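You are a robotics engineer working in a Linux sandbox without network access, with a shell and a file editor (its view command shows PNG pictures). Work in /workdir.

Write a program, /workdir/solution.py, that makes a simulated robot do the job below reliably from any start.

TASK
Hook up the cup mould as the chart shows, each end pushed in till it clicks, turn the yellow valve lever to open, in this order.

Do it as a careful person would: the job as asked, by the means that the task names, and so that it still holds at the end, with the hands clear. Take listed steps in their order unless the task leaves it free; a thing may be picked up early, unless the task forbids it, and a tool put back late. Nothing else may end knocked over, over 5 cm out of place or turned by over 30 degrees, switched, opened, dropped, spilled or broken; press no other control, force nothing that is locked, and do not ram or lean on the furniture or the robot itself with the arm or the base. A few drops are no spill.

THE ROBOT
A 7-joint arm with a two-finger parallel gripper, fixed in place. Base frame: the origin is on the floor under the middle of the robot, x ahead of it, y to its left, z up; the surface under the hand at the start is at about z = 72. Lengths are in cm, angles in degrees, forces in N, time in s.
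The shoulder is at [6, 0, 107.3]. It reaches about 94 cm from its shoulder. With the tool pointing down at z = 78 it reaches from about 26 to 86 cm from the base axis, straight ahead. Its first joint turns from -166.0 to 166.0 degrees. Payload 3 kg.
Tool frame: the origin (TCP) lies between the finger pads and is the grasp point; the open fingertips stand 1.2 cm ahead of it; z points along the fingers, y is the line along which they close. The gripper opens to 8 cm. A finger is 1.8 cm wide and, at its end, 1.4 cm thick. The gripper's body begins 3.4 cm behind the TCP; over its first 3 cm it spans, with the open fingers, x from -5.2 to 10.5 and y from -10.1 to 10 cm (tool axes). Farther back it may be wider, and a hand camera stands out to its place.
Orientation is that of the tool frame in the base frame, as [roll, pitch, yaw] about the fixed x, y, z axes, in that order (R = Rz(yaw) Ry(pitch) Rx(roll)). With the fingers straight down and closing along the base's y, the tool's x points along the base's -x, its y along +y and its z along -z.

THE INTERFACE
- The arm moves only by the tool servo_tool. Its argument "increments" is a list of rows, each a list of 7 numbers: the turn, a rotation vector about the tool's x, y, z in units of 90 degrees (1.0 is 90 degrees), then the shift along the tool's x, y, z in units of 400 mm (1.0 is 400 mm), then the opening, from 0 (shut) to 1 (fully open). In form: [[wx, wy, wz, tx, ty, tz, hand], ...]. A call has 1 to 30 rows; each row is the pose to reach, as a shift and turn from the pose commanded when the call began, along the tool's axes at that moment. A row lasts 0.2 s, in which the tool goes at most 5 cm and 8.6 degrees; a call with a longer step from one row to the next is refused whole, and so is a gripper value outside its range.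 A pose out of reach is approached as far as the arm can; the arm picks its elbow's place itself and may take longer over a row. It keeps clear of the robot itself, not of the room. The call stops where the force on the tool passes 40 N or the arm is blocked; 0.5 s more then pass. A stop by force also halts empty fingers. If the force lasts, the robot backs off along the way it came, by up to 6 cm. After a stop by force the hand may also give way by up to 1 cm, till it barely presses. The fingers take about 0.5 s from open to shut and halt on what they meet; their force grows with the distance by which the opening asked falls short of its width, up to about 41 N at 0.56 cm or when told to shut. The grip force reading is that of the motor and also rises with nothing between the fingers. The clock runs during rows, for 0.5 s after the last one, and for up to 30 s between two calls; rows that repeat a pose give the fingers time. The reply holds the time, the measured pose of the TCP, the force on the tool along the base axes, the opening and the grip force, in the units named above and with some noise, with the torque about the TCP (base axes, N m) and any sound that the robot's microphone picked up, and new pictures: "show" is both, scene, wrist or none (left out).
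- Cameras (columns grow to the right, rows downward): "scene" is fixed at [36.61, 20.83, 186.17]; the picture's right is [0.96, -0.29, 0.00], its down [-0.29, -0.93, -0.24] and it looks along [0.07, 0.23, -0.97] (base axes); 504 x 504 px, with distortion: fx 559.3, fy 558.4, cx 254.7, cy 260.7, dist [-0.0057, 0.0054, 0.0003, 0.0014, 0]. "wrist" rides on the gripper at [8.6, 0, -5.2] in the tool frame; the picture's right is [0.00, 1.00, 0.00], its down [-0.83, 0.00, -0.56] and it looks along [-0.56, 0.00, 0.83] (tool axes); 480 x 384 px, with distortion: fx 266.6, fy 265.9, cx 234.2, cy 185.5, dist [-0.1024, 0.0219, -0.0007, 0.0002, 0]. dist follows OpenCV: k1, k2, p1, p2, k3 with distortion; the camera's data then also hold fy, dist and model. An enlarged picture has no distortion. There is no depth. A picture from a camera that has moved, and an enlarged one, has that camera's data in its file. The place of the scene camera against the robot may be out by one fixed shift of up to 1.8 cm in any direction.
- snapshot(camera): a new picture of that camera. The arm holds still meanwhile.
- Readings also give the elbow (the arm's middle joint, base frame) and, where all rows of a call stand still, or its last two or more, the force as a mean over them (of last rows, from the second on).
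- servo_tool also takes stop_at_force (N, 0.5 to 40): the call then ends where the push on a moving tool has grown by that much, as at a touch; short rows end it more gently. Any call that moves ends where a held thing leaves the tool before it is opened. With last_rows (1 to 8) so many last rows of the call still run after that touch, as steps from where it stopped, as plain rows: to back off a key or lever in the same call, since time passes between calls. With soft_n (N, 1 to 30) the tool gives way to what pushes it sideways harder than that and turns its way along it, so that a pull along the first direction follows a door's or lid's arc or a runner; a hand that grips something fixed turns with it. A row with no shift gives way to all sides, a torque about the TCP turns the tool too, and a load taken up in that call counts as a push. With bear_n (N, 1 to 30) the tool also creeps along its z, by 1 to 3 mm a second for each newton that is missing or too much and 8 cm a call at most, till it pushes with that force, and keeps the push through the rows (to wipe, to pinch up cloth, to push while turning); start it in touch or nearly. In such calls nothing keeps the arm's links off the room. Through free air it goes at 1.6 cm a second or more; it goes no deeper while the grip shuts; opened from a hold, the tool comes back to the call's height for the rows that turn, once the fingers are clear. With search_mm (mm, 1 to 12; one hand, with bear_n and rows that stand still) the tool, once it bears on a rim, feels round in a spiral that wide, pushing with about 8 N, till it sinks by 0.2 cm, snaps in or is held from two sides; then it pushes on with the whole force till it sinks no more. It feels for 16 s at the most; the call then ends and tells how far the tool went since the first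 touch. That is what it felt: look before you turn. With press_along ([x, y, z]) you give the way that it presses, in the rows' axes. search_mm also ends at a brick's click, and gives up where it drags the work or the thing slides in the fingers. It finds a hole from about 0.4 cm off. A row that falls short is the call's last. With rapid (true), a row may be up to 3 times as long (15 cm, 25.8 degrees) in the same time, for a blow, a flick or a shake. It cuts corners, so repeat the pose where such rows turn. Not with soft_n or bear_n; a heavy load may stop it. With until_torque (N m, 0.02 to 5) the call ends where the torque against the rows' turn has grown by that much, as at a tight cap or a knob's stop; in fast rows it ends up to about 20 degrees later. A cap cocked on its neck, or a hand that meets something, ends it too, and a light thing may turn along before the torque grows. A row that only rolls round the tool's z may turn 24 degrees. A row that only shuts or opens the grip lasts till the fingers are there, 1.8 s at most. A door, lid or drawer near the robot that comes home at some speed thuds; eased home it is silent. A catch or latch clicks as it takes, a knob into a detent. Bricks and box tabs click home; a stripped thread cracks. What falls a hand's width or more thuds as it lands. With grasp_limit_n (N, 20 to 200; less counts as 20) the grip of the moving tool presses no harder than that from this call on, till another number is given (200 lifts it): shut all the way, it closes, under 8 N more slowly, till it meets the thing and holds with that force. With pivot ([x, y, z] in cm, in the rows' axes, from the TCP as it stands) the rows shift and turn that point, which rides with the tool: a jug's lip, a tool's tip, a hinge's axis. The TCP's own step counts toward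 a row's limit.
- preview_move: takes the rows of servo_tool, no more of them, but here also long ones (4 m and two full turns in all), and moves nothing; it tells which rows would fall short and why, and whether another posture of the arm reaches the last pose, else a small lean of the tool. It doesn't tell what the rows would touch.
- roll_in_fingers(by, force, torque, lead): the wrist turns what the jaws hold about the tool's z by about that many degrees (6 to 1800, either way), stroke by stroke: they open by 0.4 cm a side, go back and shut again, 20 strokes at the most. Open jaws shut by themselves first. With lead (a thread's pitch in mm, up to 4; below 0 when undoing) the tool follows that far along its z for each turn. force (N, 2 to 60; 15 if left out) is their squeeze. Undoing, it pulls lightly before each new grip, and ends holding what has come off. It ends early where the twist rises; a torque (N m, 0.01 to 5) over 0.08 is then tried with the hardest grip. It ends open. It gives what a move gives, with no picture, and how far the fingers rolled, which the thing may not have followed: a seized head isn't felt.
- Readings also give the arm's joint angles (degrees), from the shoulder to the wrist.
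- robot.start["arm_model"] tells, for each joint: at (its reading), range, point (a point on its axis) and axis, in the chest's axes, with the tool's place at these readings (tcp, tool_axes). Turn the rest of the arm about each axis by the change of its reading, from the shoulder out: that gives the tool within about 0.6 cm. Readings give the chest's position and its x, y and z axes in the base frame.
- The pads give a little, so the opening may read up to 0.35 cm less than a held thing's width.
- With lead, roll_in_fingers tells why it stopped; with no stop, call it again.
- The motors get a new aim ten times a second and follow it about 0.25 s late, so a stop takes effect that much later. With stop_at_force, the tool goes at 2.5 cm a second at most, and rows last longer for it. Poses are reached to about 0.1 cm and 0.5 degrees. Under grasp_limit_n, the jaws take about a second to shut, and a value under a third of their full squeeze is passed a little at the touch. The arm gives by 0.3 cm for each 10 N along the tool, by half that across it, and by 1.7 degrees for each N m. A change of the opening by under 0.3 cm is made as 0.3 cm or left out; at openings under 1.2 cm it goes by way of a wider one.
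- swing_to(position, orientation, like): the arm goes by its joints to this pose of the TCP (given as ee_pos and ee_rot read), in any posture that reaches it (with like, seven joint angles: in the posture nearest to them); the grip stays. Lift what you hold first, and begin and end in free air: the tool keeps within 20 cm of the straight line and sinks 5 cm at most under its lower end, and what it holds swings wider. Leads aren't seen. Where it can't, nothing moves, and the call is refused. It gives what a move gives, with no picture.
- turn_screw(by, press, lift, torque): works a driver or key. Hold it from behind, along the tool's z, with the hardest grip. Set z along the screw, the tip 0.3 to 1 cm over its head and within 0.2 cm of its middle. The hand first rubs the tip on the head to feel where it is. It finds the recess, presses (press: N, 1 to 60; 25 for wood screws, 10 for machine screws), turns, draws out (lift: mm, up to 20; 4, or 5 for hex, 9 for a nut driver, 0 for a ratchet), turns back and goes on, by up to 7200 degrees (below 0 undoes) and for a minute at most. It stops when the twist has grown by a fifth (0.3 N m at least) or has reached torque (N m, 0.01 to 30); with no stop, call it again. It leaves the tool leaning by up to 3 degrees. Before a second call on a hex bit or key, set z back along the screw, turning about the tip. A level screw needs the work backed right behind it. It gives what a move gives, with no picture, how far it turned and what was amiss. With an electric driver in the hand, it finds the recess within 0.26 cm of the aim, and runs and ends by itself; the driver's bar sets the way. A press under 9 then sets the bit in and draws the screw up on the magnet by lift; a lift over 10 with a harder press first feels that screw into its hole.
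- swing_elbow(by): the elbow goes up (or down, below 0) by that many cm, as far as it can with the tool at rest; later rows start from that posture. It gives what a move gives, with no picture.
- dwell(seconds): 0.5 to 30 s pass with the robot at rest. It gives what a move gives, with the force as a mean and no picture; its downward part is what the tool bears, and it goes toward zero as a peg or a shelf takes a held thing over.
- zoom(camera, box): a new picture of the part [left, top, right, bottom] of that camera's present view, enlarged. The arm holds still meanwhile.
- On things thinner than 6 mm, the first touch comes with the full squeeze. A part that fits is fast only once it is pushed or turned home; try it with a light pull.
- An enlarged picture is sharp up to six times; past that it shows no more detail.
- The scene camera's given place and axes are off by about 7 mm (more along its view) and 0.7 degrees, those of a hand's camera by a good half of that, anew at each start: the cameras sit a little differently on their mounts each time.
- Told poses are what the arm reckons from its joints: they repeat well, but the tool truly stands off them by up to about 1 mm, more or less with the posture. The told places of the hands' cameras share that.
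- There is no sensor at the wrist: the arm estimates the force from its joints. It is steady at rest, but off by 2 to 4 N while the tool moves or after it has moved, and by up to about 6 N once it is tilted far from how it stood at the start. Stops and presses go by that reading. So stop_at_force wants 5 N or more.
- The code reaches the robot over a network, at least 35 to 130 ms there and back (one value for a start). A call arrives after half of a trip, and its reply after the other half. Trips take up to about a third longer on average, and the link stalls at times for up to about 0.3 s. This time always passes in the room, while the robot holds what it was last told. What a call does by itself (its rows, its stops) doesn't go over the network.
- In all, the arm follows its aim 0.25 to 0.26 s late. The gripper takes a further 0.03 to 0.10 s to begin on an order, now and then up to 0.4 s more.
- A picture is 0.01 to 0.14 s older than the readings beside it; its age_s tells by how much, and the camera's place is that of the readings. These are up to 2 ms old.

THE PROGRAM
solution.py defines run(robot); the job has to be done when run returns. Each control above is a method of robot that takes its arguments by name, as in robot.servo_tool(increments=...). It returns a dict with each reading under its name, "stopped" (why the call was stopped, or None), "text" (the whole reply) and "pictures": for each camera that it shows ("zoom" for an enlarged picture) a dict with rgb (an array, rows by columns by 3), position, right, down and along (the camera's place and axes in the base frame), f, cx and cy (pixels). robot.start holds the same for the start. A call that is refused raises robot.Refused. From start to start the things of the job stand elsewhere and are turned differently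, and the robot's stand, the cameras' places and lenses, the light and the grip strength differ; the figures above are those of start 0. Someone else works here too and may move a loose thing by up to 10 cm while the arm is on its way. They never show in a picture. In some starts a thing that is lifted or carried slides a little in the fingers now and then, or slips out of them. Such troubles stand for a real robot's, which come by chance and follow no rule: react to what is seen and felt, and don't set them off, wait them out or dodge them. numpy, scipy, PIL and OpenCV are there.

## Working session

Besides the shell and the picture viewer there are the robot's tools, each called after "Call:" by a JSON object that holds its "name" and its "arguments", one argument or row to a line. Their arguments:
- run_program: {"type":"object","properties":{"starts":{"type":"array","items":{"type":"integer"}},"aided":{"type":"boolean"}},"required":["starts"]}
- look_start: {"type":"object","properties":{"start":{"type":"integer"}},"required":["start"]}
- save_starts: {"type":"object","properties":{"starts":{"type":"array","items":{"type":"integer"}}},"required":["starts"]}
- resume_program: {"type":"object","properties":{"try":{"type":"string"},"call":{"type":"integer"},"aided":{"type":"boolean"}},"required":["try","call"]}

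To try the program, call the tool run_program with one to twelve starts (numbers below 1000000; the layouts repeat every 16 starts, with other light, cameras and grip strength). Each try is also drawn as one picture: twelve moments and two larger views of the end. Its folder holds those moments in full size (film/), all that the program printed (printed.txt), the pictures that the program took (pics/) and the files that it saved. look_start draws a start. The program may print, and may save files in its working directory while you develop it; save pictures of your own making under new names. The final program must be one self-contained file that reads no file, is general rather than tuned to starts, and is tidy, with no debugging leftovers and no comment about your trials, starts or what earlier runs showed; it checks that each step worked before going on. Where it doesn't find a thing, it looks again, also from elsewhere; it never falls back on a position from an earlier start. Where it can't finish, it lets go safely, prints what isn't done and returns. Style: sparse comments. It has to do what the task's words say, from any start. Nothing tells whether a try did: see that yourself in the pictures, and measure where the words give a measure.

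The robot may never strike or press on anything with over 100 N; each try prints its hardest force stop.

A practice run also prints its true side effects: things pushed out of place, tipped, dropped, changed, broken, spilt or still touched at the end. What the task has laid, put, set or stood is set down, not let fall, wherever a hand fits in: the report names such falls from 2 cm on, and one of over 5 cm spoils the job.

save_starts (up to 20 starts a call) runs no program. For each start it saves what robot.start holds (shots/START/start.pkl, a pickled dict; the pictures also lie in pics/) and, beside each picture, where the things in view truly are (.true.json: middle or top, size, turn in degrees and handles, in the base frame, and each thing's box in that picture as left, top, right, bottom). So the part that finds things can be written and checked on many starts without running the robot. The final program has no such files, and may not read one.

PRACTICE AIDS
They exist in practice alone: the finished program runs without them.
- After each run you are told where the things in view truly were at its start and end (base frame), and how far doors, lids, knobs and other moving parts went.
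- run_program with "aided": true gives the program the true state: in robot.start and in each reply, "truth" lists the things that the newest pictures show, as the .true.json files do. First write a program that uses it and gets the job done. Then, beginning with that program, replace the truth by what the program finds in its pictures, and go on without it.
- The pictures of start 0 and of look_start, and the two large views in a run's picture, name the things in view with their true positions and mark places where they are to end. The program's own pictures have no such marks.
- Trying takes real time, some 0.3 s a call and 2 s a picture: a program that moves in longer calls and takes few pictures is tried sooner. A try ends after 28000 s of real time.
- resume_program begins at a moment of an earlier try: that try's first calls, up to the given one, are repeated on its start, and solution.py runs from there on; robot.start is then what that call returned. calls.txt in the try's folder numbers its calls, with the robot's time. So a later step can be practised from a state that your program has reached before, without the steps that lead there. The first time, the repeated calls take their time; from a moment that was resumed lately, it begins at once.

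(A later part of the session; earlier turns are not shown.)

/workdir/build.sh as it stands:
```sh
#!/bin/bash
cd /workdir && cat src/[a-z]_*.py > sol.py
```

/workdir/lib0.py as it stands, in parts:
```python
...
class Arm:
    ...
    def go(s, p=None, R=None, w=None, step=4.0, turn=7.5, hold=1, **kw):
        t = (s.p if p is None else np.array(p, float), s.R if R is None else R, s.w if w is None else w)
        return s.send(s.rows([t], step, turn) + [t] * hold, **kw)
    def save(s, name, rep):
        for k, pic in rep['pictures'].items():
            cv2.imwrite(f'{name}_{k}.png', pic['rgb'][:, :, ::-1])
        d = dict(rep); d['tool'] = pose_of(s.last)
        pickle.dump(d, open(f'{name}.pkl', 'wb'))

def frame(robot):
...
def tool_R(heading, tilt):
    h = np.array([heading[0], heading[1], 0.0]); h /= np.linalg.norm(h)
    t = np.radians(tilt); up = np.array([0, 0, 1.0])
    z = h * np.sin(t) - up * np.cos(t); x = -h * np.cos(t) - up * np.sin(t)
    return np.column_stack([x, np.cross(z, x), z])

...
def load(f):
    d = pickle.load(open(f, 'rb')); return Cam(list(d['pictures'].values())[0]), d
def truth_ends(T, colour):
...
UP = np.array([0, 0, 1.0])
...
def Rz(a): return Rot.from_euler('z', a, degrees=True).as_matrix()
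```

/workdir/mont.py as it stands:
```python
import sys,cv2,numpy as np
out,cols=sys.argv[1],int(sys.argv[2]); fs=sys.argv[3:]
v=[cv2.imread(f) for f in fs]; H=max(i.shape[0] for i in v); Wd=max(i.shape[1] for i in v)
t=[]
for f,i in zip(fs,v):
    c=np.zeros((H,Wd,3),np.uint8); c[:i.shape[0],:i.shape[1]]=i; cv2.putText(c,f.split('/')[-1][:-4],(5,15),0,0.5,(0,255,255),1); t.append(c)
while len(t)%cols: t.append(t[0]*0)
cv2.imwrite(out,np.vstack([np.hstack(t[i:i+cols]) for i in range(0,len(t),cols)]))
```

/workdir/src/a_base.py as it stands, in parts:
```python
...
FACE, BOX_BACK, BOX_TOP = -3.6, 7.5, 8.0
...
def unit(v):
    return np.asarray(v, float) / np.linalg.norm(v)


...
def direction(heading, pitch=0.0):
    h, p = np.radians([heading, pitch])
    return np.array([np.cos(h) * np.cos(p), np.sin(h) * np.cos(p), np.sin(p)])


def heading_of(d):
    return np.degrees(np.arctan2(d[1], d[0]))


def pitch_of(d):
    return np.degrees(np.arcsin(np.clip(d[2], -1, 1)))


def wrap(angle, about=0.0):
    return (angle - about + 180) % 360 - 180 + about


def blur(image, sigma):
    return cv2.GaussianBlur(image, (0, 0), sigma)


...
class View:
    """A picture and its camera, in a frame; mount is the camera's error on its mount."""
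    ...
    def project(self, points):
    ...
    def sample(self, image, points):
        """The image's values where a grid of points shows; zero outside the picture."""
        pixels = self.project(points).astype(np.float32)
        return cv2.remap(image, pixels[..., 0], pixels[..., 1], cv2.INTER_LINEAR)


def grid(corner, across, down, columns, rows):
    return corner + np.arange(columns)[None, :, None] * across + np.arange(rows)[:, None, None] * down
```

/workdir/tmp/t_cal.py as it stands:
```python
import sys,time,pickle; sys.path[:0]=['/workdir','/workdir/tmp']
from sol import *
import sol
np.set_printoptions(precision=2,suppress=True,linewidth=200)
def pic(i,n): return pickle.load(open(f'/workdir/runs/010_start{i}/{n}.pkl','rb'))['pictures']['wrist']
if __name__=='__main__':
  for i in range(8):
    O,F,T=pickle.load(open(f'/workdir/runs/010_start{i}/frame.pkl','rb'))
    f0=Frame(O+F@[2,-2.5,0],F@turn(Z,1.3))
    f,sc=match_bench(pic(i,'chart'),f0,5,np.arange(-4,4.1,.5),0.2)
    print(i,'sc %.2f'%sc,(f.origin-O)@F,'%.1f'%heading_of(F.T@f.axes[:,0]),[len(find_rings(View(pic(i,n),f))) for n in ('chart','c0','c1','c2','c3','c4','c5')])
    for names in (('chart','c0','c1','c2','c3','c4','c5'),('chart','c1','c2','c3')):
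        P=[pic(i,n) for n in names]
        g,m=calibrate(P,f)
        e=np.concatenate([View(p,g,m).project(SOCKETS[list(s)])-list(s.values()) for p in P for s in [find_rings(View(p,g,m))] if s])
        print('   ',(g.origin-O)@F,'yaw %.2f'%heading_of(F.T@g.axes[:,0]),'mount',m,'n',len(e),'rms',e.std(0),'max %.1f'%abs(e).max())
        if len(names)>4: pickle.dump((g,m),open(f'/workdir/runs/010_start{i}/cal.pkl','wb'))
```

View /workdir/tmp/m.png

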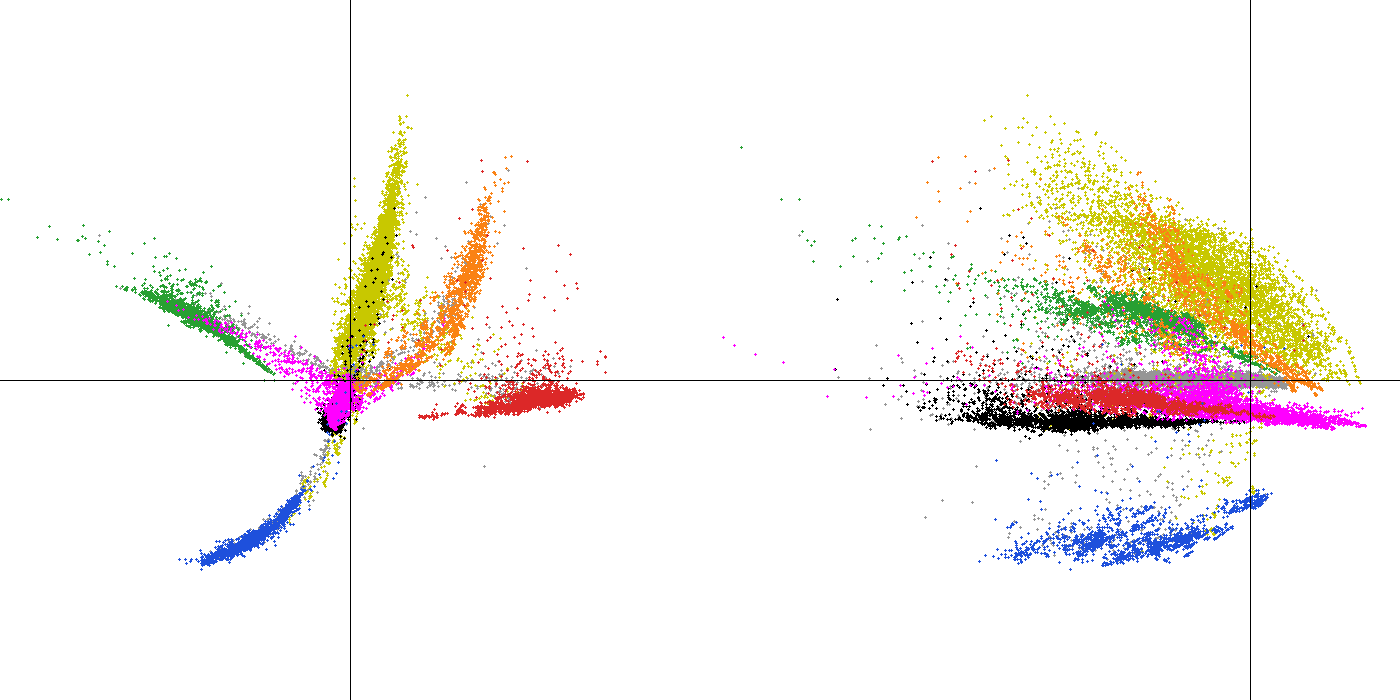

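```bash
cd /workdir && cat > src/c_see.py <<'E'


# Seeing colours, plugs and lines

HOSES, LEADS = ("black", "red", "blue"), ("green", "orange")
# Hue, its tolerance and half the usual chroma, with the table taken as white.
HUES = {"red": (-8, 20, 0.36), "orange": (35, 23, 0.27), "brass": (82, 23, 0.2),
        "green": (152, 35, 0.28), "blue": (-123, 25, 0.45)}
PIN_RADIUS = {"green": 0.2, "orange": 0.3}
HALF_PLUG = 2.5
EDGE, TABLE_LEFT, TABLE_RIGHT = -26.5, -33.0, 85.0


def ramp(x, zero, one):
    return np.clip((x - zero) / (one - zero), 0, 1)


def table_colour(views):
    plane = grid(np.array([0, -22, 0.0]), X * 0.5, Y * 0.5, 110, 32)
    seen = np.concatenate([view.sample(view.rgb, plane).reshape(-1, 3) for view in views]).astype(float)
    seen = seen[seen.min(1) > 20]
    return np.median(seen / seen[:, 1:2], 0) * np.percentile(seen[:, 1], 75)


def colour_maps(rgb, white):
    """For each colour, how surely each pixel has it; "black" takes in all greys."""
    r, g, b = np.log(blur((rgb / white).astype(np.float32), 0.6) + 0.03).transpose(2, 0, 1)
    chroma, hue = np.hypot(r - g, g - b), np.degrees(np.arctan2(g - b, r - g))
    lit = ramp(np.maximum.reduce([r, g, b]), -1.5, -1.1)
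    maps = {name: lit * ramp(chroma, 0.6 * half, 1.4 * half) * ramp(abs(wrap(hue - mid)), tol + 4, tol - 4)
            for name, (mid, tol, half) in HUES.items()}
    blue = cv2.dilate(maps["blue"], np.ones((5, 5), np.uint8))
    maps["black"] = ramp(g - b, -0.04, -0.14) * ramp(chroma, 0.42, 0.32) * (1 - blue)
    return maps


@dataclass
class Plug:
    """The middle of a plug and the way its pin points."""
    centre: np.ndarray
    axis: np.ndarray
    score: float = 0.0

    def at(self, along):
        return self.centre + along * self.axis


def plug_parts(colour):
    """Cable, ferrule, body and pin as cylinders: from, to, radius, and whether it has the line's colour."""
    hose = colour in HOSES
    return ((-4.0, -2.5, 0.35 if hose else 0.24, True), (-2.5, -1.7, 0.55, False),
            (-1.7, 1.1, 0.88, True), (1.1, 2.45, PIN_RADIUS.get(colour, 0.4), False))


def plug_maps(view, colour):
    """The maps of a plug's own colour and of its pin and ferrule."""
    return np.dstack([view.maps[colour], view.maps["brass" if colour in HOSES else "black"]])


def draw_plug(colour, plug, eye, rays, soft):
    """What plug_maps would hold along these rays."""
    offset = eye - plug.centre
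    cos = rays @ plug.axis
    sin = np.sqrt(np.maximum(1 - cos ** 2, 1e-3))
    miss = abs(np.cross(rays, plug.axis) @ offset) / sin
    along = (offset @ plug.axis - cos * (rays @ offset)) / sin ** 2
    image = np.zeros((len(rays), 2))
    for start, end, radius, own in plug_parts(colour)[::1 if offset @ plug.axis > 0 else -1]:
        chord = np.sqrt(np.maximum(radius ** 2 - miss ** 2, 0)) * abs(cos) / sin
        inside = np.minimum(along + chord - start, end - along + chord) * sin
        cover = (ramp(radius - miss, -soft, soft) * ramp(inside, -soft, soft))[:, None]
        image += cover * (np.array([own, not own]) - image)
    return image


def fit_plug(colour, views, guess, prior=None):
    """Moves a drawn plug till it matches the pictures; prior(plug) adds residuals."""
    side = unit(np.cross(Z, guess.axis))
    up = np.cross(guess.axis, side)
    plug = guess
    for soft in (0.3, 0.12):
        patches = []
        for view in views:
            if not view.shows(plug.centre):
                continue
            scale = view.focal[0] / np.linalg.norm(plug.centre - view.place)
            area = np.zeros(view.rgb.shape[:2], np.uint8)
            ends = view.project(np.array([plug.at(-2.0), plug.at(1.8)])).round().astype(int).tolist()
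            cv2.line(area, *ends, 1, int(scale * 3.2))
            step = max(1, int(scale * soft))
            pixels = np.argwhere(area[::step, ::step])[:, ::-1] * step
            maps = plug_maps(view, colour)
            maps = (blur(maps, scale * soft / 2) if soft > 0.2 else maps)[pixels[:, 1], pixels[:, 0]]
            others = np.maximum.reduce([view.maps[c] for c in HOSES[1:] + LEADS if c != colour])
            weight = (1 - others[pixels[:, 1], pixels[:, 0]])[:, None] * step / scale
            patches.append((view.place, view.rays(pixels), maps, weight))
        if not patches:
            return Plug(plug.centre, plug.axis)

        def moved(q, start=plug):
            return Plug(start.centre + q[:3], unit(start.axis + (q[3] * side + q[4] * up) / 2))

        def misfit(q):
            errors = [(draw_plug(colour, moved(q), eye, rays, soft) - maps) * weight
                      for eye, rays, maps, weight in patches]
            return np.r_[np.concatenate(errors).ravel(), q * 0.02, prior(moved(q)) if prior else []]

        plug = moved(least_squares(misfit, np.zeros(5), method="lm", x_scale=0.3, ftol=1e-4, max_nfev=120).x)
    drawn = np.concatenate([draw_plug(colour, plug, eye, rays, soft) * weight for eye, rays, _, weight in patches])
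    seen = np.concatenate([maps * weight for _, _, maps, weight in patches])
    found = (drawn * seen).sum(0) / ((drawn * drawn).sum(0) + 0.3)
    plug.score = min(found[0], 2 * found[1], 1.0)
    return plug


def find_plugs(colour, views, points, pitches, count=1, prior=None):
    """Searches the given places for plugs of one colour, best first."""
    maps = [plug_maps(view, colour) for view in views]
    totals, shown = np.zeros(len(points)), []
    for view, image in zip(views, maps):
        scale = view.focal[0] / np.median(np.linalg.norm(points - view.place, axis=1))
        near = cv2.dilate(blur(image[..., 1], scale * 0.2), np.ones((int(scale * 4) | 1,) * 2, np.uint8))
        shown.append(view.shows(points))
        totals += shown[-1] * view.pick(blur(image[..., 0], scale * 0.45) * ramp(near, -0.2, 0.4), points)
    votes = np.sum(shown, 0)
    best = np.argsort(-totals / (votes + 0.3))[:900]
    bodies = points[best][:, None]
    axes = np.array([direction(h, p) for h in range(0, 360, 10) for p in pitches])
    # Along the axis, across it, and the weights of the two maps there.
    probes = [(s, t, 0.5, -0.3) for s in (-0.9, 0.9) for t in (-0.5, 0.5)]
    probes += [(s, t, -0.3, -0.2) for s in (-0.8, 0.8, 2.0) for t in (-1.4, 1.4)]
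    probes += [(-1.9, 0, -0.5, 1), (1.9, 0, -0.5, 0.6), (2.4, 0, -0.5, 0.6), (-3.2, 0, 1, -0.8), (3.6, 0, -0.5, 0)]
    totals = np.zeros((len(best), len(axes)))
    for view, image, seen in zip(views, maps, shown):
        k = seen[best]
        across = np.cross(axes, bodies[k] - view.place)
        across /= np.linalg.norm(across, axis=2, keepdims=True)
        for s, t, *weights in probes:
            totals[k] += view.pick(image, bodies[k] + s * axes + t * across) @ weights
    totals /= votes[best][:, None] + 0.3
    plugs = []
    for _ in range(count + 1):
        i, j = np.unravel_index(totals.argmax(), totals.shape)
        if totals[i, j] < 1.2:
            break
        plug = fit_plug(colour, views, Plug(bodies[i, 0] + 0.3 * axes[j], axes[j]), prior)
        if plug.score > 0.55 and all(np.linalg.norm(plug.centre - p.centre) > 1.5 for p in plugs):
            plug.score *= totals[i, j]
            plugs.append(plug)
        totals[np.linalg.norm(bodies[:, 0] - bodies[i, 0], axis=1) < 2.5] = 0
    return sorted(plugs, key=lambda p: -p.score)[:count]


def lattice(low, high, step):
    return np.stack(np.meshgrid(*[np.arange(a, b + 1e-6, step) for a, b in zip(low, high)]), -1).reshape(-1, 3)


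def lying(weight):
    return lambda plug: weight * np.array([plug.centre[2] - 0.85, 2 * plug.axis[2]])


def ink(colour, views, points):
    """How surely a colour shows at these places, in the views that see them."""
    shown = np.array([view.shows(points) for view in views])
    values = np.array([view.pick(view.maps[colour], points) for view in views])
    return (values * shown).sum(0) / np.maximum(shown.sum(0), 1)


def trace(colour, views, a, b):
    """The course of a loose line on the table between two plugs."""
    start, end = a.at(-3.0), b.at(-3.0)
    offsets = np.arange(-50, 51) * 0.2
    chord = np.linspace(start, end, 26) * [1, 1, 0] + 0.4 * Z
    points = chord[:, None] + offsets[:, None] * unit(np.cross(Z, end - start))
    gain = ndimage.uniform_filter1d(ink(colour, views, points) * (points[..., 1] < FACE - 0.3), 3, axis=1)
    bend = 0.6 * (offsets[:, None] - offsets) ** 2
    totals = [-offsets ** 2]
    for row in gain[1:]:
        totals.append(row + (totals[-1] - bend).max(1))
    path = [np.argmax(totals[-1] - offsets ** 2)]
    for total in totals[-2::-1]:
        path.append(np.argmax(total - bend[path[-1]]))
    course = points[np.arange(len(chord)), path[::-1]]
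    return ndimage.zoom(course, (4, 1), order=1)


def read_chart(view):
    """The colour of the chart's dot for each socket, or None."""
    cell, up = 0.1, direction(90, 60)
    plane = grid(np.array([7, 11.75, 8]) + 12 * up, X * cell, up * cell, 390, 60)
    rgb = view.sample(view.rgb, plane).astype(np.float32)
    rgb /= np.maximum(np.percentile(rgb, 70, axis=(0, 1)), 1)
    dots = cv2.morphologyEx((rgb.min(2) < 0.62).astype(np.uint8), cv2.MORPH_OPEN,
                            cv2.getStructuringElement(cv2.MORPH_ELLIPSE, (11, 11)))
    labels, count = ndimage.label(dots)
    inks = {"black": (1, 1, 1), "red": (1, 0.33, 0.3), "blue": (0.35, 0.55, 1),
            "green": (0.45, 1, 0.57), "orange": (1, 0.55, 0.24)}
    order = np.argsort([x for _, x in ndimage.center_of_mass(dots, labels, range(1, count + 1))])
    colours = [max(inks, key=lambda name: unit(inks[name]) @ np.median(rgb[labels == k + 1], 0)) for k in order]
    return colours if sorted(colours) == sorted(2 * list(inks)) else None
E
python - <<'E'
s=open('/workdir/src/a_base.py').read()
s=s.replace('''        return cv2.remap(image, pixels[..., 0], pixels[..., 1], cv2.INTER_LINEAR)
''','''        return cv2.remap(image, pixels[..., 0], pixels[..., 1], cv2.INTER_LINEAR)

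    def pick(self, image, points):
        x, y = np.moveaxis(self.project(points).round().astype(int), -1, 0)
        return image[np.clip(y, 0, image.shape[0] - 1), np.clip(x, 0, image.shape[1] - 1)]

    def shows(self, points):
        """Whether points are in the picture and not behind the fingers."""
        x, y = np.moveaxis((self.project(points) - self.centre) / self.focal, -1, 0)
        ahead = (points - self.place) @ self.axes[2] > 3
        return ahead & (abs(x) < 0.8) & (y > -0.62) & (y < np.where(abs(x) < 0.25, 0.6, 0.24))
''')
open('/workdir/src/a_base.py','w').write(s)
E
./build.sh; cat > tmp/t_see.py <<'E'
import sys,time,pickle; sys.path[:0]=['/workdir','/workdir/tmp']
from sol import *
from t_cal import pic
from lib0 import truth_ends
np.set_printoptions(precision=2,suppress=True,linewidth=200)
COL=dict(red=(220,40,40),blue=(30,80,220),black=(0,0,0),green=(40,160,50),orange=(250,130,20),brass=(255,230,0))
out=[]
for i in range(8):
    g,m=pickle.load(open(f'/workdir/runs/010_start{i}/cal.pkl','rb'))
    O,F,T=pickle.load(open(f'/workdir/runs/010_start{i}/frame.pkl','rb'))
    V=[View(pic(i,n),g,m) for n in ('s0','s1','s2')]
    white=table_colour([View(pic(i,n),g,m) for n in ('c1','c2','c3')])
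    for v in V: v.maps=colour_maps(v.rgb,white)
    t=time.time(); s=f'{i} '
    P=grid(np.array([-33,0,.5]),X/8,-Y/8,118*8,27*8); ims=[v.sample(v.rgb,P) for v in V]
    im=np.where((P[...,:1]>42),ims[0],np.where(P[...,:1]>10,ims[1],ims[2])).copy()
    px=lambda q:(int((q[0]+33)*8),int(-q[1]*8))
    for c in HOSES+LEADS:
        pl=find_plugs(c,V,lattice((-31,-26,.85),(83,FACE-.8,.85),.4),[0],2,lying(1.0))
        try: E=[((p-O)@F,d@F) for p,d in truth_ends(T,c)]
        except: E=[]
        s+='\n   '+c
        for p in pl:
            if E:
                e=min(E,key=lambda e:np.linalg.norm(e[0]-p.centre)); s+=' | %.1f e%s h%.0f p%.0f'%(p.score,np.round((p.centre-e[0])*10).astype(int),wrap(heading_of(p.axis)-heading_of(e[1])),pitch_of(p.axis)-pitch_of(e[1]))
            cv2.arrowedLine(im,px(p.at(-2.5)),px(p.at(2.5)),(255,255,255),1)
        if len(pl)==2:
            for q in trace(c,V,*pl)[::3]: cv2.circle(im,px(q),1,(255,255,255),-1)
    print(s,'t %.1f'%(time.time()-t)); out.append(im)
    if i in(2,6):
        cm=np.full(V[1].rgb.shape,200.)
        for k,c in COL.items(): cm+=V[1].maps[k][...,None]*(np.array(c)-cm)
        cv2.imwrite(f'/workdir/tmp/cm{i}.png',cm[:,:,::-1])
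out=np.vstack([np.hstack(out[k:k+2]) for k in range(0,8,2)])
cv2.imwrite('/workdir/tmp/m.png',out[:,:,::-1])
E
python tmp/t_see.py
```

```text
0 
   black | 2.2 e[ 1  0 -1] h-2 p-4 | 2.1 e[ 1 -1  1] h-4 p8
   red | 3.7 e[ 1 -1  0] h3 p1 | 3.1 e[0 0 0] h3 p-4
   blue | 3.5 e[0 0 0] h0 p7 | 3.1 e[ 0  0 -1] h2 p-5
   green
   orange | 2.2 e[0 0 0] h-1 p2 | 1.8 e[1 0 0] h0 p-3 t 2.4
1 
   black | 2.6 e[1 0 0] h-1 p4 | 2.5 e[ 0 -1  0] h-0 p-1
   red | 3.8 e[1 0 0] h2 p-5 | 3.8 e[ 0 -1  0] h0 p1
   blue | 3.6 e[ 1 -1  0] h-2 p0 | 3.5 e[1 0 0] h-1 p-0
   green | 2.4 e[0 0 1] h-1 p3
   orange | 2.7 e[ 1 -1  0] h0 p-0 | 2.4 e[0 0 0] h0 p0 t 1.9
2 
   black | 3.1 e[0 0 0] h-1 p3 | 2.6 e[ 0 -1  1] h6 p8
   red | 4.1 e[ 0  1 -1] h2 p-3 | 3.7 e[0 0 0] h-1 p1
   blue | 3.6 e[0 0 0] h-0 p1 | 3.5 e[ 0  1 -1] h2 p-4
   green | 2.5 e[0 0 0] h-1 p5 | 1.8 e[-1  0  0] h2 p-4
   orange | 3.4 e[0 0 0] h-1 p-1 | 3.2 e[0 0 0] h-1 p0 t 1.4
3 
   black | 2.6 e[0 1 0] h-3 p6 | 2.5 e[0 1 1] h-2 p-5
   red | 3.8 e[0 1 0] h0 p-4 | 3.7 e[0 0 0] h1 p1
   blue | 3.8 e[ 1  1 -1] h1 p-3 | 3.5 e[-1  1  0] h0 p3
   green | 2.3 e[-1  1  1] h2 p4 | 2.1 e[1 1 0] h2 p-1
   orange | 2.6 e[0 1 0] h-0 p3 | 2.3 e[0 1 0] h2 p2 t 1.6
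4 
   black | 2.9 e[1 0 0] h-1 p-3 | 2.3 e[0 0 1] h-3 p5
   red | 3.8 e[ 1 -1  0] h2 p1 | 3.1 e[ 1 -1  0] h1 p-4
   blue | 3.7 e[1 0 0] h0 p-3 | 3.3 e[-325    2    0] h-180 p3
   green | 2.9 e[ 0 -1  2] h2 p4
   orange | 2.6 e[1 0 0] h0 p2 | 2.3 e[1 0 0] h-2 p-1 t 1.6
5 
   black | 2.7 e[0 0 0] h-0 p2 | 2.4 e[0 0 0] h1 p1
   red | 3.9 e[0 0 0] h1 p-2 | 3.7 e[0 0 0] h-1 p1
   blue | 3.6 e[0 0 0] h1 p-2 | 3.2 e[-1  0  0] h1 p3
   green | 1.9 e[0 0 1] h-1 p1 | 1.9 e[0 0 0] h-2 p5
   orange | 3.0 e[0 0 0] h-1 p-2 | 2.4 e[-1  0  0] h1 p-0 t 2.1
6 
   black | 2.8 e[0 0 0] h1 p3 | 2.2 e[ 0  1 -1] h-1 p-3
   red | 3.9 e[0 1 0] h3 p-3 | 3.7 e[1 1 0] h-3 p-3
   blue | 3.5 e[0 1 0] h1 p-3 | 3.1 e[0 1 1] h1 p1
   green | 2.4 e[0 0 2] h4 p9
   orange | 2.3 e[0 0 0] h-1 p4 | 2.1 e[0 1 1] h1 p3 t 1.5
7 
   black | 2.9 e[0 1 0] h-0 p1 | 2.2 e[-1  0  0] h-2 p3
   red | 4.1 e[-1  0 -1] h3 p-4 | 3.8 e[0 1 0] h-2 p1
   blue | 3.5 e[0 0 0] h0 p-1 | 3.1 e[-1  1  0] h3 p-4
   green | 1.7 e[0 0 0] h-2 p-2
   orange | 2.9 e[0 0 1] h1 p6 | 2.3 e[0 0 1] h-0 p1 t 1.4[ WARN:0@6.620] global loadsave.cpp:1063 imwrite_ Unsupported depth image for selected encoder is fallbacked to CV_8U.
```

View /workdir/tmp/m.png

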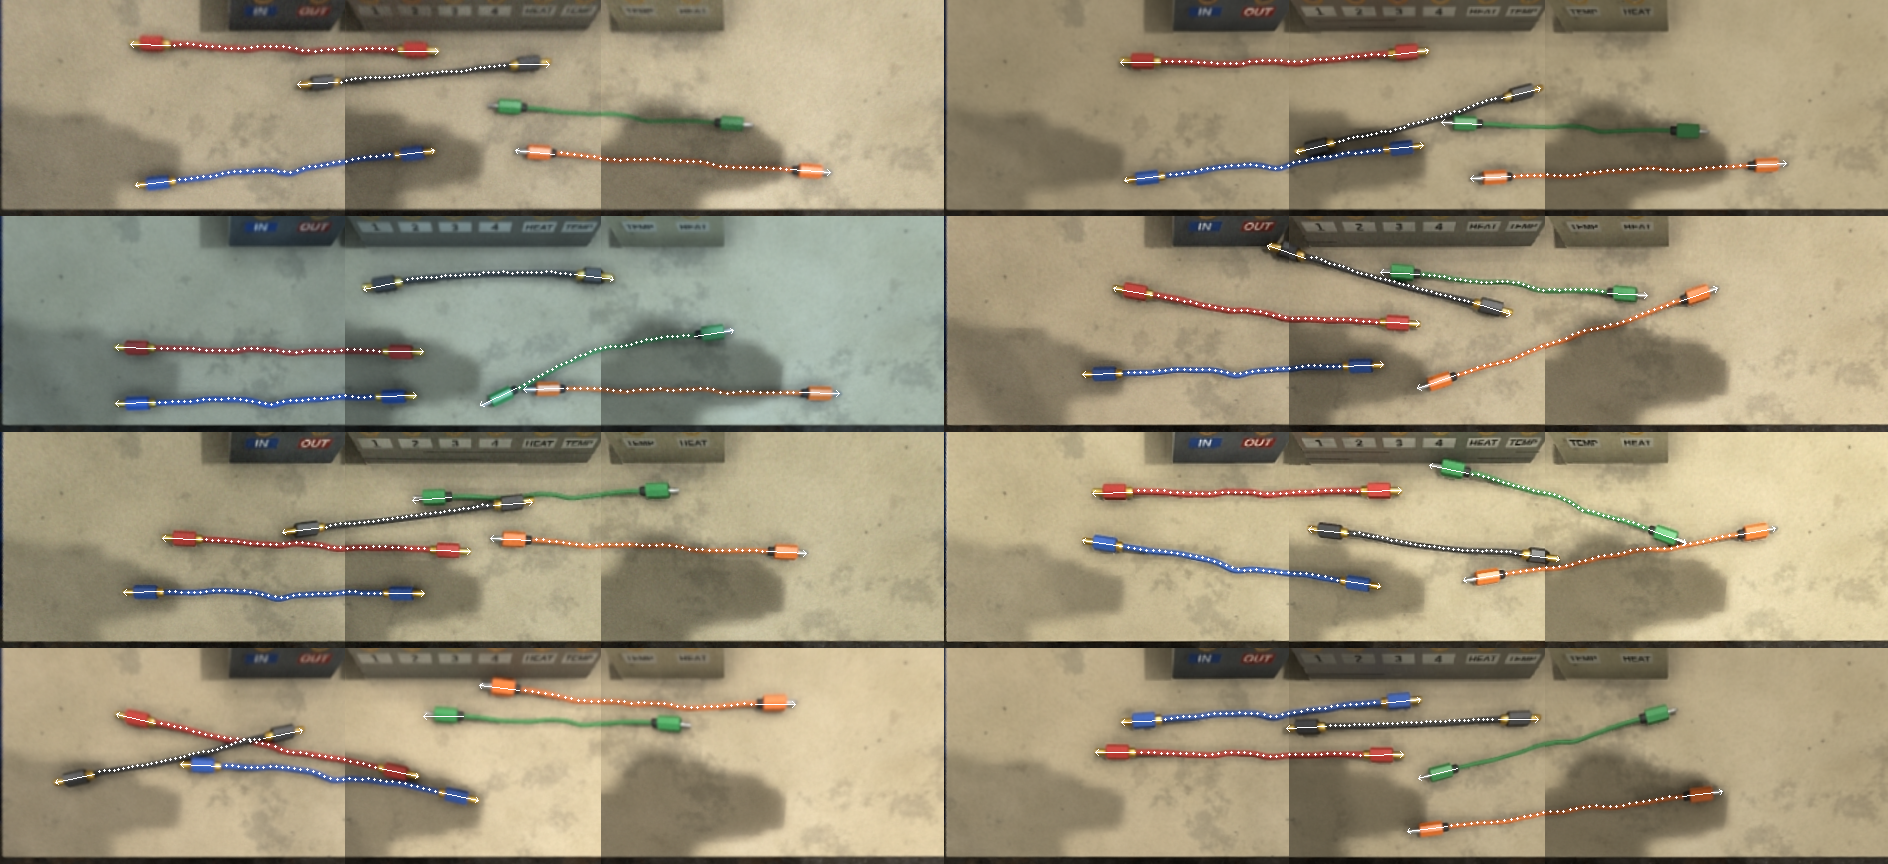

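```bash
cd /workdir && python - <<'E'
s=open('src/c_see.py').read()
s=s.replace("plug.score = min(found[0], 2 * found[1], 1.0)","plug.score = min(found[0], 2 * found[1] if colour in HOSES else 1.0, 1.0)")
s=s.replace("* ramp(near, -0.2, 0.4), points)","* ramp(near, -0.2 if colour in HOSES else -2, 0.4), points)")
s=s.replace("if totals[i, j] < 1.2:","if totals[i, j] < 0.8:")
open('src/c_see.py','w').write(s)
E
./build.sh; python tmp/t_see.py 2>/dev/null | grep green
cat > solution.py <<'E'
import sys
sys.path.insert(0, '/workdir')
from lib0 import *
def run(robot):
    a = Arm(robot)
    O, F = frame(robot)
    W = lambda *q: O + F @ np.array(q, float)
    H = lambda h: F @ Rz(h) @ [1, 0, 0]
    def prev(poses):
        inc = [list(map(float, np.r_[Rot.from_matrix(a.R.T @ R).as_rotvec() / (np.pi / 2), a.R.T @ (p - a.p) / 40, 1])) for p, R in poses]
        r = robot.preview_move(increments=inc); print({k: v for k, v in r.items()})
    prev([(W(3, -3, 16), tool_R(H(90), 20)), (W(3, 3, 10), tool_R(H(90), 20))])
    prev([(W(3, -3, 16), tool_R(H(90), 0)), (W(3, 3, 10), tool_R(H(90), 0)), (W(20, -10, 10), tool_R(H(90), 0))])
    R = tool_R(H(90), 22)
    a.go(W(3, -3.5, 16), R, 0.0); a.go(W(3.4, -2.8, 10.6), R, step=2)
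    for th in range(0, 116, 15):
        t = np.radians(th); n = np.array([-np.sin(t), np.cos(t), 0])
        p = 3.4 * np.array([np.cos(t), np.sin(t), 0]) - n * (0.6 + 1.6 * abs(n[0]) + 0.9 * abs(n[1])) + [0, -0.45, 10.6]
        r = a.go(W(*p), R, step=0.5, hold=0, stop_at_force=20, show='wrist')
        print(th, np.round(F.T @ r['ft_force'], 1), r['stopped'], [t['now'] for t in r['truth'] if 'lever' in t['name']], [l for l in r['text'].split('\n') if 'heard' in l])
        if r['stopped']: break
    a.go(a.p + UP * 8 + F[:, 0]); a.go(W(2, -8, 20), tool_R(H(90), 0), 1.0); a.save('valve', robot.snapshot(camera='wrist'))
E
```

```text
   green | 2.7 e[0 0 0] h3 p-3 | 2.6 e[ 0  0 -1] h-1 p-1
   green | 3.3 e[0 0 1] h-1 p3 | 2.9 e[1 0 0] h1 p-0
   green | 3.0 e[-1  0  0] h2 p-4 | 2.8 e[0 0 0] h-1 p5
   green | 3.2 e[1 1 0] h2 p-1 | 2.7 e[-1  1  1] h2 p4
   green | 3.3 e[ 0 -1  2] h2 p4 | 3.0 e[0 1 0] h2 p-1
   green | 3.4 e[0 0 1] h-1 p1 | 2.7 e[0 0 0] h-2 p5
   green | 3.0 e[0 1 0] h1 p-2 | 2.9 e[0 0 2] h4 p9
   green | 3.0 e[ 0  0 -1] h0 p-3 | 2.9 e[0 0 0] h-2 p-2
```

Call:
{"name": "run_program", "arguments": {
  "starts": [1],
  "aided": true
}}

```text
start 1: the program ran to its end; ended at 16 s after 15 calls; force stops 0; side effects: none; picture: runs/013_start1/film.png
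truly, at the start (base frame, cm): red hose middle [77.6, 11.2, 72.5]; red coupling middle [77.4, 28.0, 72.8], turned -157.0 degrees; red coupling middle [78.5, -5.5, 72.8], turned -174.0 degrees; blue hose middle [64.8, 11.3, 72.5]; blue coupling middle [62.9, 27.5, 72.8], turned -115.0 degrees; blue coupling middle [66.7, -4.9, 72.8], turned 149.0 degrees; black hose middle [69.9, -6.8, 72.6]; black coupling middle [66.7, 6.1, 72.8], turned 14.0 degrees; black coupling middle [73.5, -19.6, 72.8], turned 15.0 degrees; green lead middle [69.2, -26.4, 72.5]; green plug middle [69.7, -12.1, 72.8], turned -174.0 degrees; green plug middle [68.7, -40.6, 72.8], turned 7.0 degrees; orange lead middle [63.7, -33.0, 72.4]; orange plug middle [63.0, -15.7, 72.8], turned 0.0 degrees; orange plug middle [64.5, -50.3, 72.8], turned 9.0 degrees; yellow valve lever middle [85.1, 17.3, 82.1], turned to 0.0 degrees (shut 0.0, open 90.0)
truly, at the end (base frame, cm): red hose middle [77.6, 11.2, 72.5]; red coupling middle [77.4, 28.0, 72.8], turned -157.0 degrees; red coupling middle [78.5, -5.5, 72.8], turned -174.0 degrees; blue hose middle [64.8, 11.3, 72.5]; blue coupling middle [62.9, 27.5, 72.8], turned -115.0 degrees; blue coupling middle [66.7, -4.9, 72.8], turned 149.0 degrees; black hose middle [69.9, -6.8, 72.6]; black coupling middle [66.7, 6.1, 72.8], turned 14.0 degrees; black coupling middle [73.5, -19.6, 72.8], turned 15.0 degrees; green lead middle [69.2, -26.4, 72.5]; green plug middle [69.7, -12.1, 72.8], turned -174.0 degrees; green plug middle [68.7, -40.6, 72.8], turned 7.0 degrees; orange lead middle [63.7, -33.0, 72.4]; orange plug middle [63.0, -15.7, 72.8], turned 0.0 degrees; orange plug middle [64.5, -50.3, 72.8], turned 9.0 degrees; yellow valve lever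 middle [87.3, 19.5, 82.1], turned to 90.0 degrees (shut 0.0, open 90.0)
truly, parts that move: yellow valve lever turns from 0 (shut) to 90 (open) degrees: 0 at the start, 0 to 90 on the way, 90 at the end
 'red coupling', 'centre': [77.4, 28.0, 72.8], 'size': [1.7, 1.7, 5.0], 'yaw': -157.0, 'tilt': 90, 'foot_top_z': [72.0, 73.7]}, {'name': 'red coupling', 'centre': [78.5, -5.5, 72.8], 'size': [1.7, 1.7, 5.0], 'yaw': -174.0, 'tilt': 90, 'foot_top_z': [72.0, 73.7]}, {'name': 'blue hose', 'centre': [64.8, 11.3, 72.5], 'corners': [[66.4, -2.6, 72.8], [63.2, 25.2, 72.8], [63.2, 25.2, 72.8], [66.4, -2.6, 72.8]], 'top_z': 72.9}, {'name': 'blue coupling', 'centre': [62.9, 27.5, 72.8], 'size': [1.7, 1.7, 5.0], 'yaw': -115.0, 'tilt': 90, 'foot_top_z': [72.0, 73.7]}, {'name': 'blue coupling', 'centre': [66.7, -4.9, 72.8], 'size': [1.7, 1.7, 5.0], 'yaw': 149.0, 'tilt': 90, 'foot_top_z': [72.0, 73.7]}, {'name': 'black hose', 'centre': [69.9, -6.8, 72.6], 'corners': [[72.9, -17.4, 72.8], [67.3, 3.9, 72.8], [67.3, 3.9, 72.8], [72.9, -17.4, 72.8]], 'top_z': 72.9}, {'name': 'black coupling', 'centre': [66.7, 6.1, 72.8], 'size': [1.7, 1.7, 5.0], 'yaw': 14.0, 'tilt': 90, 'foot_top_z': [71.7, 74.0]}, {'name': 'black coupling', 'centre': [73.5, -19.6, 72.8], 'size': [1.7, 1.7, 5.0], 'yaw': 15.0, 'tilt': 90, 'foot_top_z': [71.7, 74.0]}, {'name': 'green lead', 'centre': [69.2, -26.4, 72.5], 'corners': [[69.6, -14.4, 72.8], [69.6, -14.4, 72.8], [68.8, -38.4, 72.8], [68.8, -38.4, 72.8]], 'top_z': 72.9}, {'name': 'green plug', 'centre': [69.7, -12.1, 72.8], 'size': [1.7, 1.7, 4.9], 'yaw': -174.0, 'tilt': 90, 'foot_top_z': [72.0, 73.7]}, {'name': 'green plug', 'centre': [68.7, -40.6, 72.8], 'size': [1.7, 1.7, 4.9], 'yaw': 7.0, 'tilt': 90, 'foot_top_z': [72.0, 73.7]}, {'name': 'orange lead', 'centre':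 [63.7, -33.0, 72.4], 'corners': [[64.4, -48.0, 72.8], [63.1, -18.0, 72.8], [63.1, -18.0, 72.8], [64.4, -48.0, 72.8]], 'top_z': 72.9}, {'name': 'orange plug', 'centre': [63.0, -15.7, 72.8], 'size': [1.7, 1.7, 5.0], 'yaw': 0.0, 'tilt': 90, 'foot_top_z': [72.0, 73.7]}, {'name': 'orange plug', 'centre': [64.5, -50.3, 72.8], 'size': [1.7, 1.7, 5.0], 'yaw': 9.0, 'tilt': 90, 'foot_top_z': [72.0, 73.7]}, {'name': 'yellow valve lever', 'centre': [85.1, 17.3, 82.1], 'handles': [[85.1, 15.7, 82.2]], 'moves': 'turns', 'axis': [0.0, 0.0, 1.0], 'pivot': [85.1, 19.5, 81.0], 'now': 0.0, 'shut_open': [0.0, 90.0]}], 'pictures': {}}
0 [ 0.1 -1.1 -0.4] None [0.0] []
15 [-2.4 -6.1  0.4] None [5.5] []
30 [-0.2 -6.6  1. ] None [22.8] []
45 [ 0.5 -3.  -0.6] None [38.6] []
60 [ 3.7 -5.  -0.8] None [52.3] []
75 [ 2.2 -3.9  0.1] None [68.1] []
90 [ 3.7 -3.   0.1] None [84.0] []
105 [ 9.7 -9.6  4.4] None [90.0] []
```

```bash
cd /workdir && head -2 runs/013_start1/printed.txt | sed "s/'truth'.*//" | cut -c1-1500; python mont.py tmp/m.png 2 runs/013_start1/valve_wrist.png $(ls runs/013_start1/pics/*wrist.png | tail -2 | head -1)
```

```text
{'stopped': None, 'text': 'every row is in reach', 'every row is in reach': '', 
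{'stopped': None, 'text': 'would fall short: row 2 (row 2: the arm is stretched; short by 4.3 cm and 0.0 degrees; another posture of the arm reaches the last pose)', 'would fall short': 'row 2 (row 2: the arm is stretched; short by 4.3 cm and 0.0 degrees; another posture of the arm reaches the last pose)', 
```

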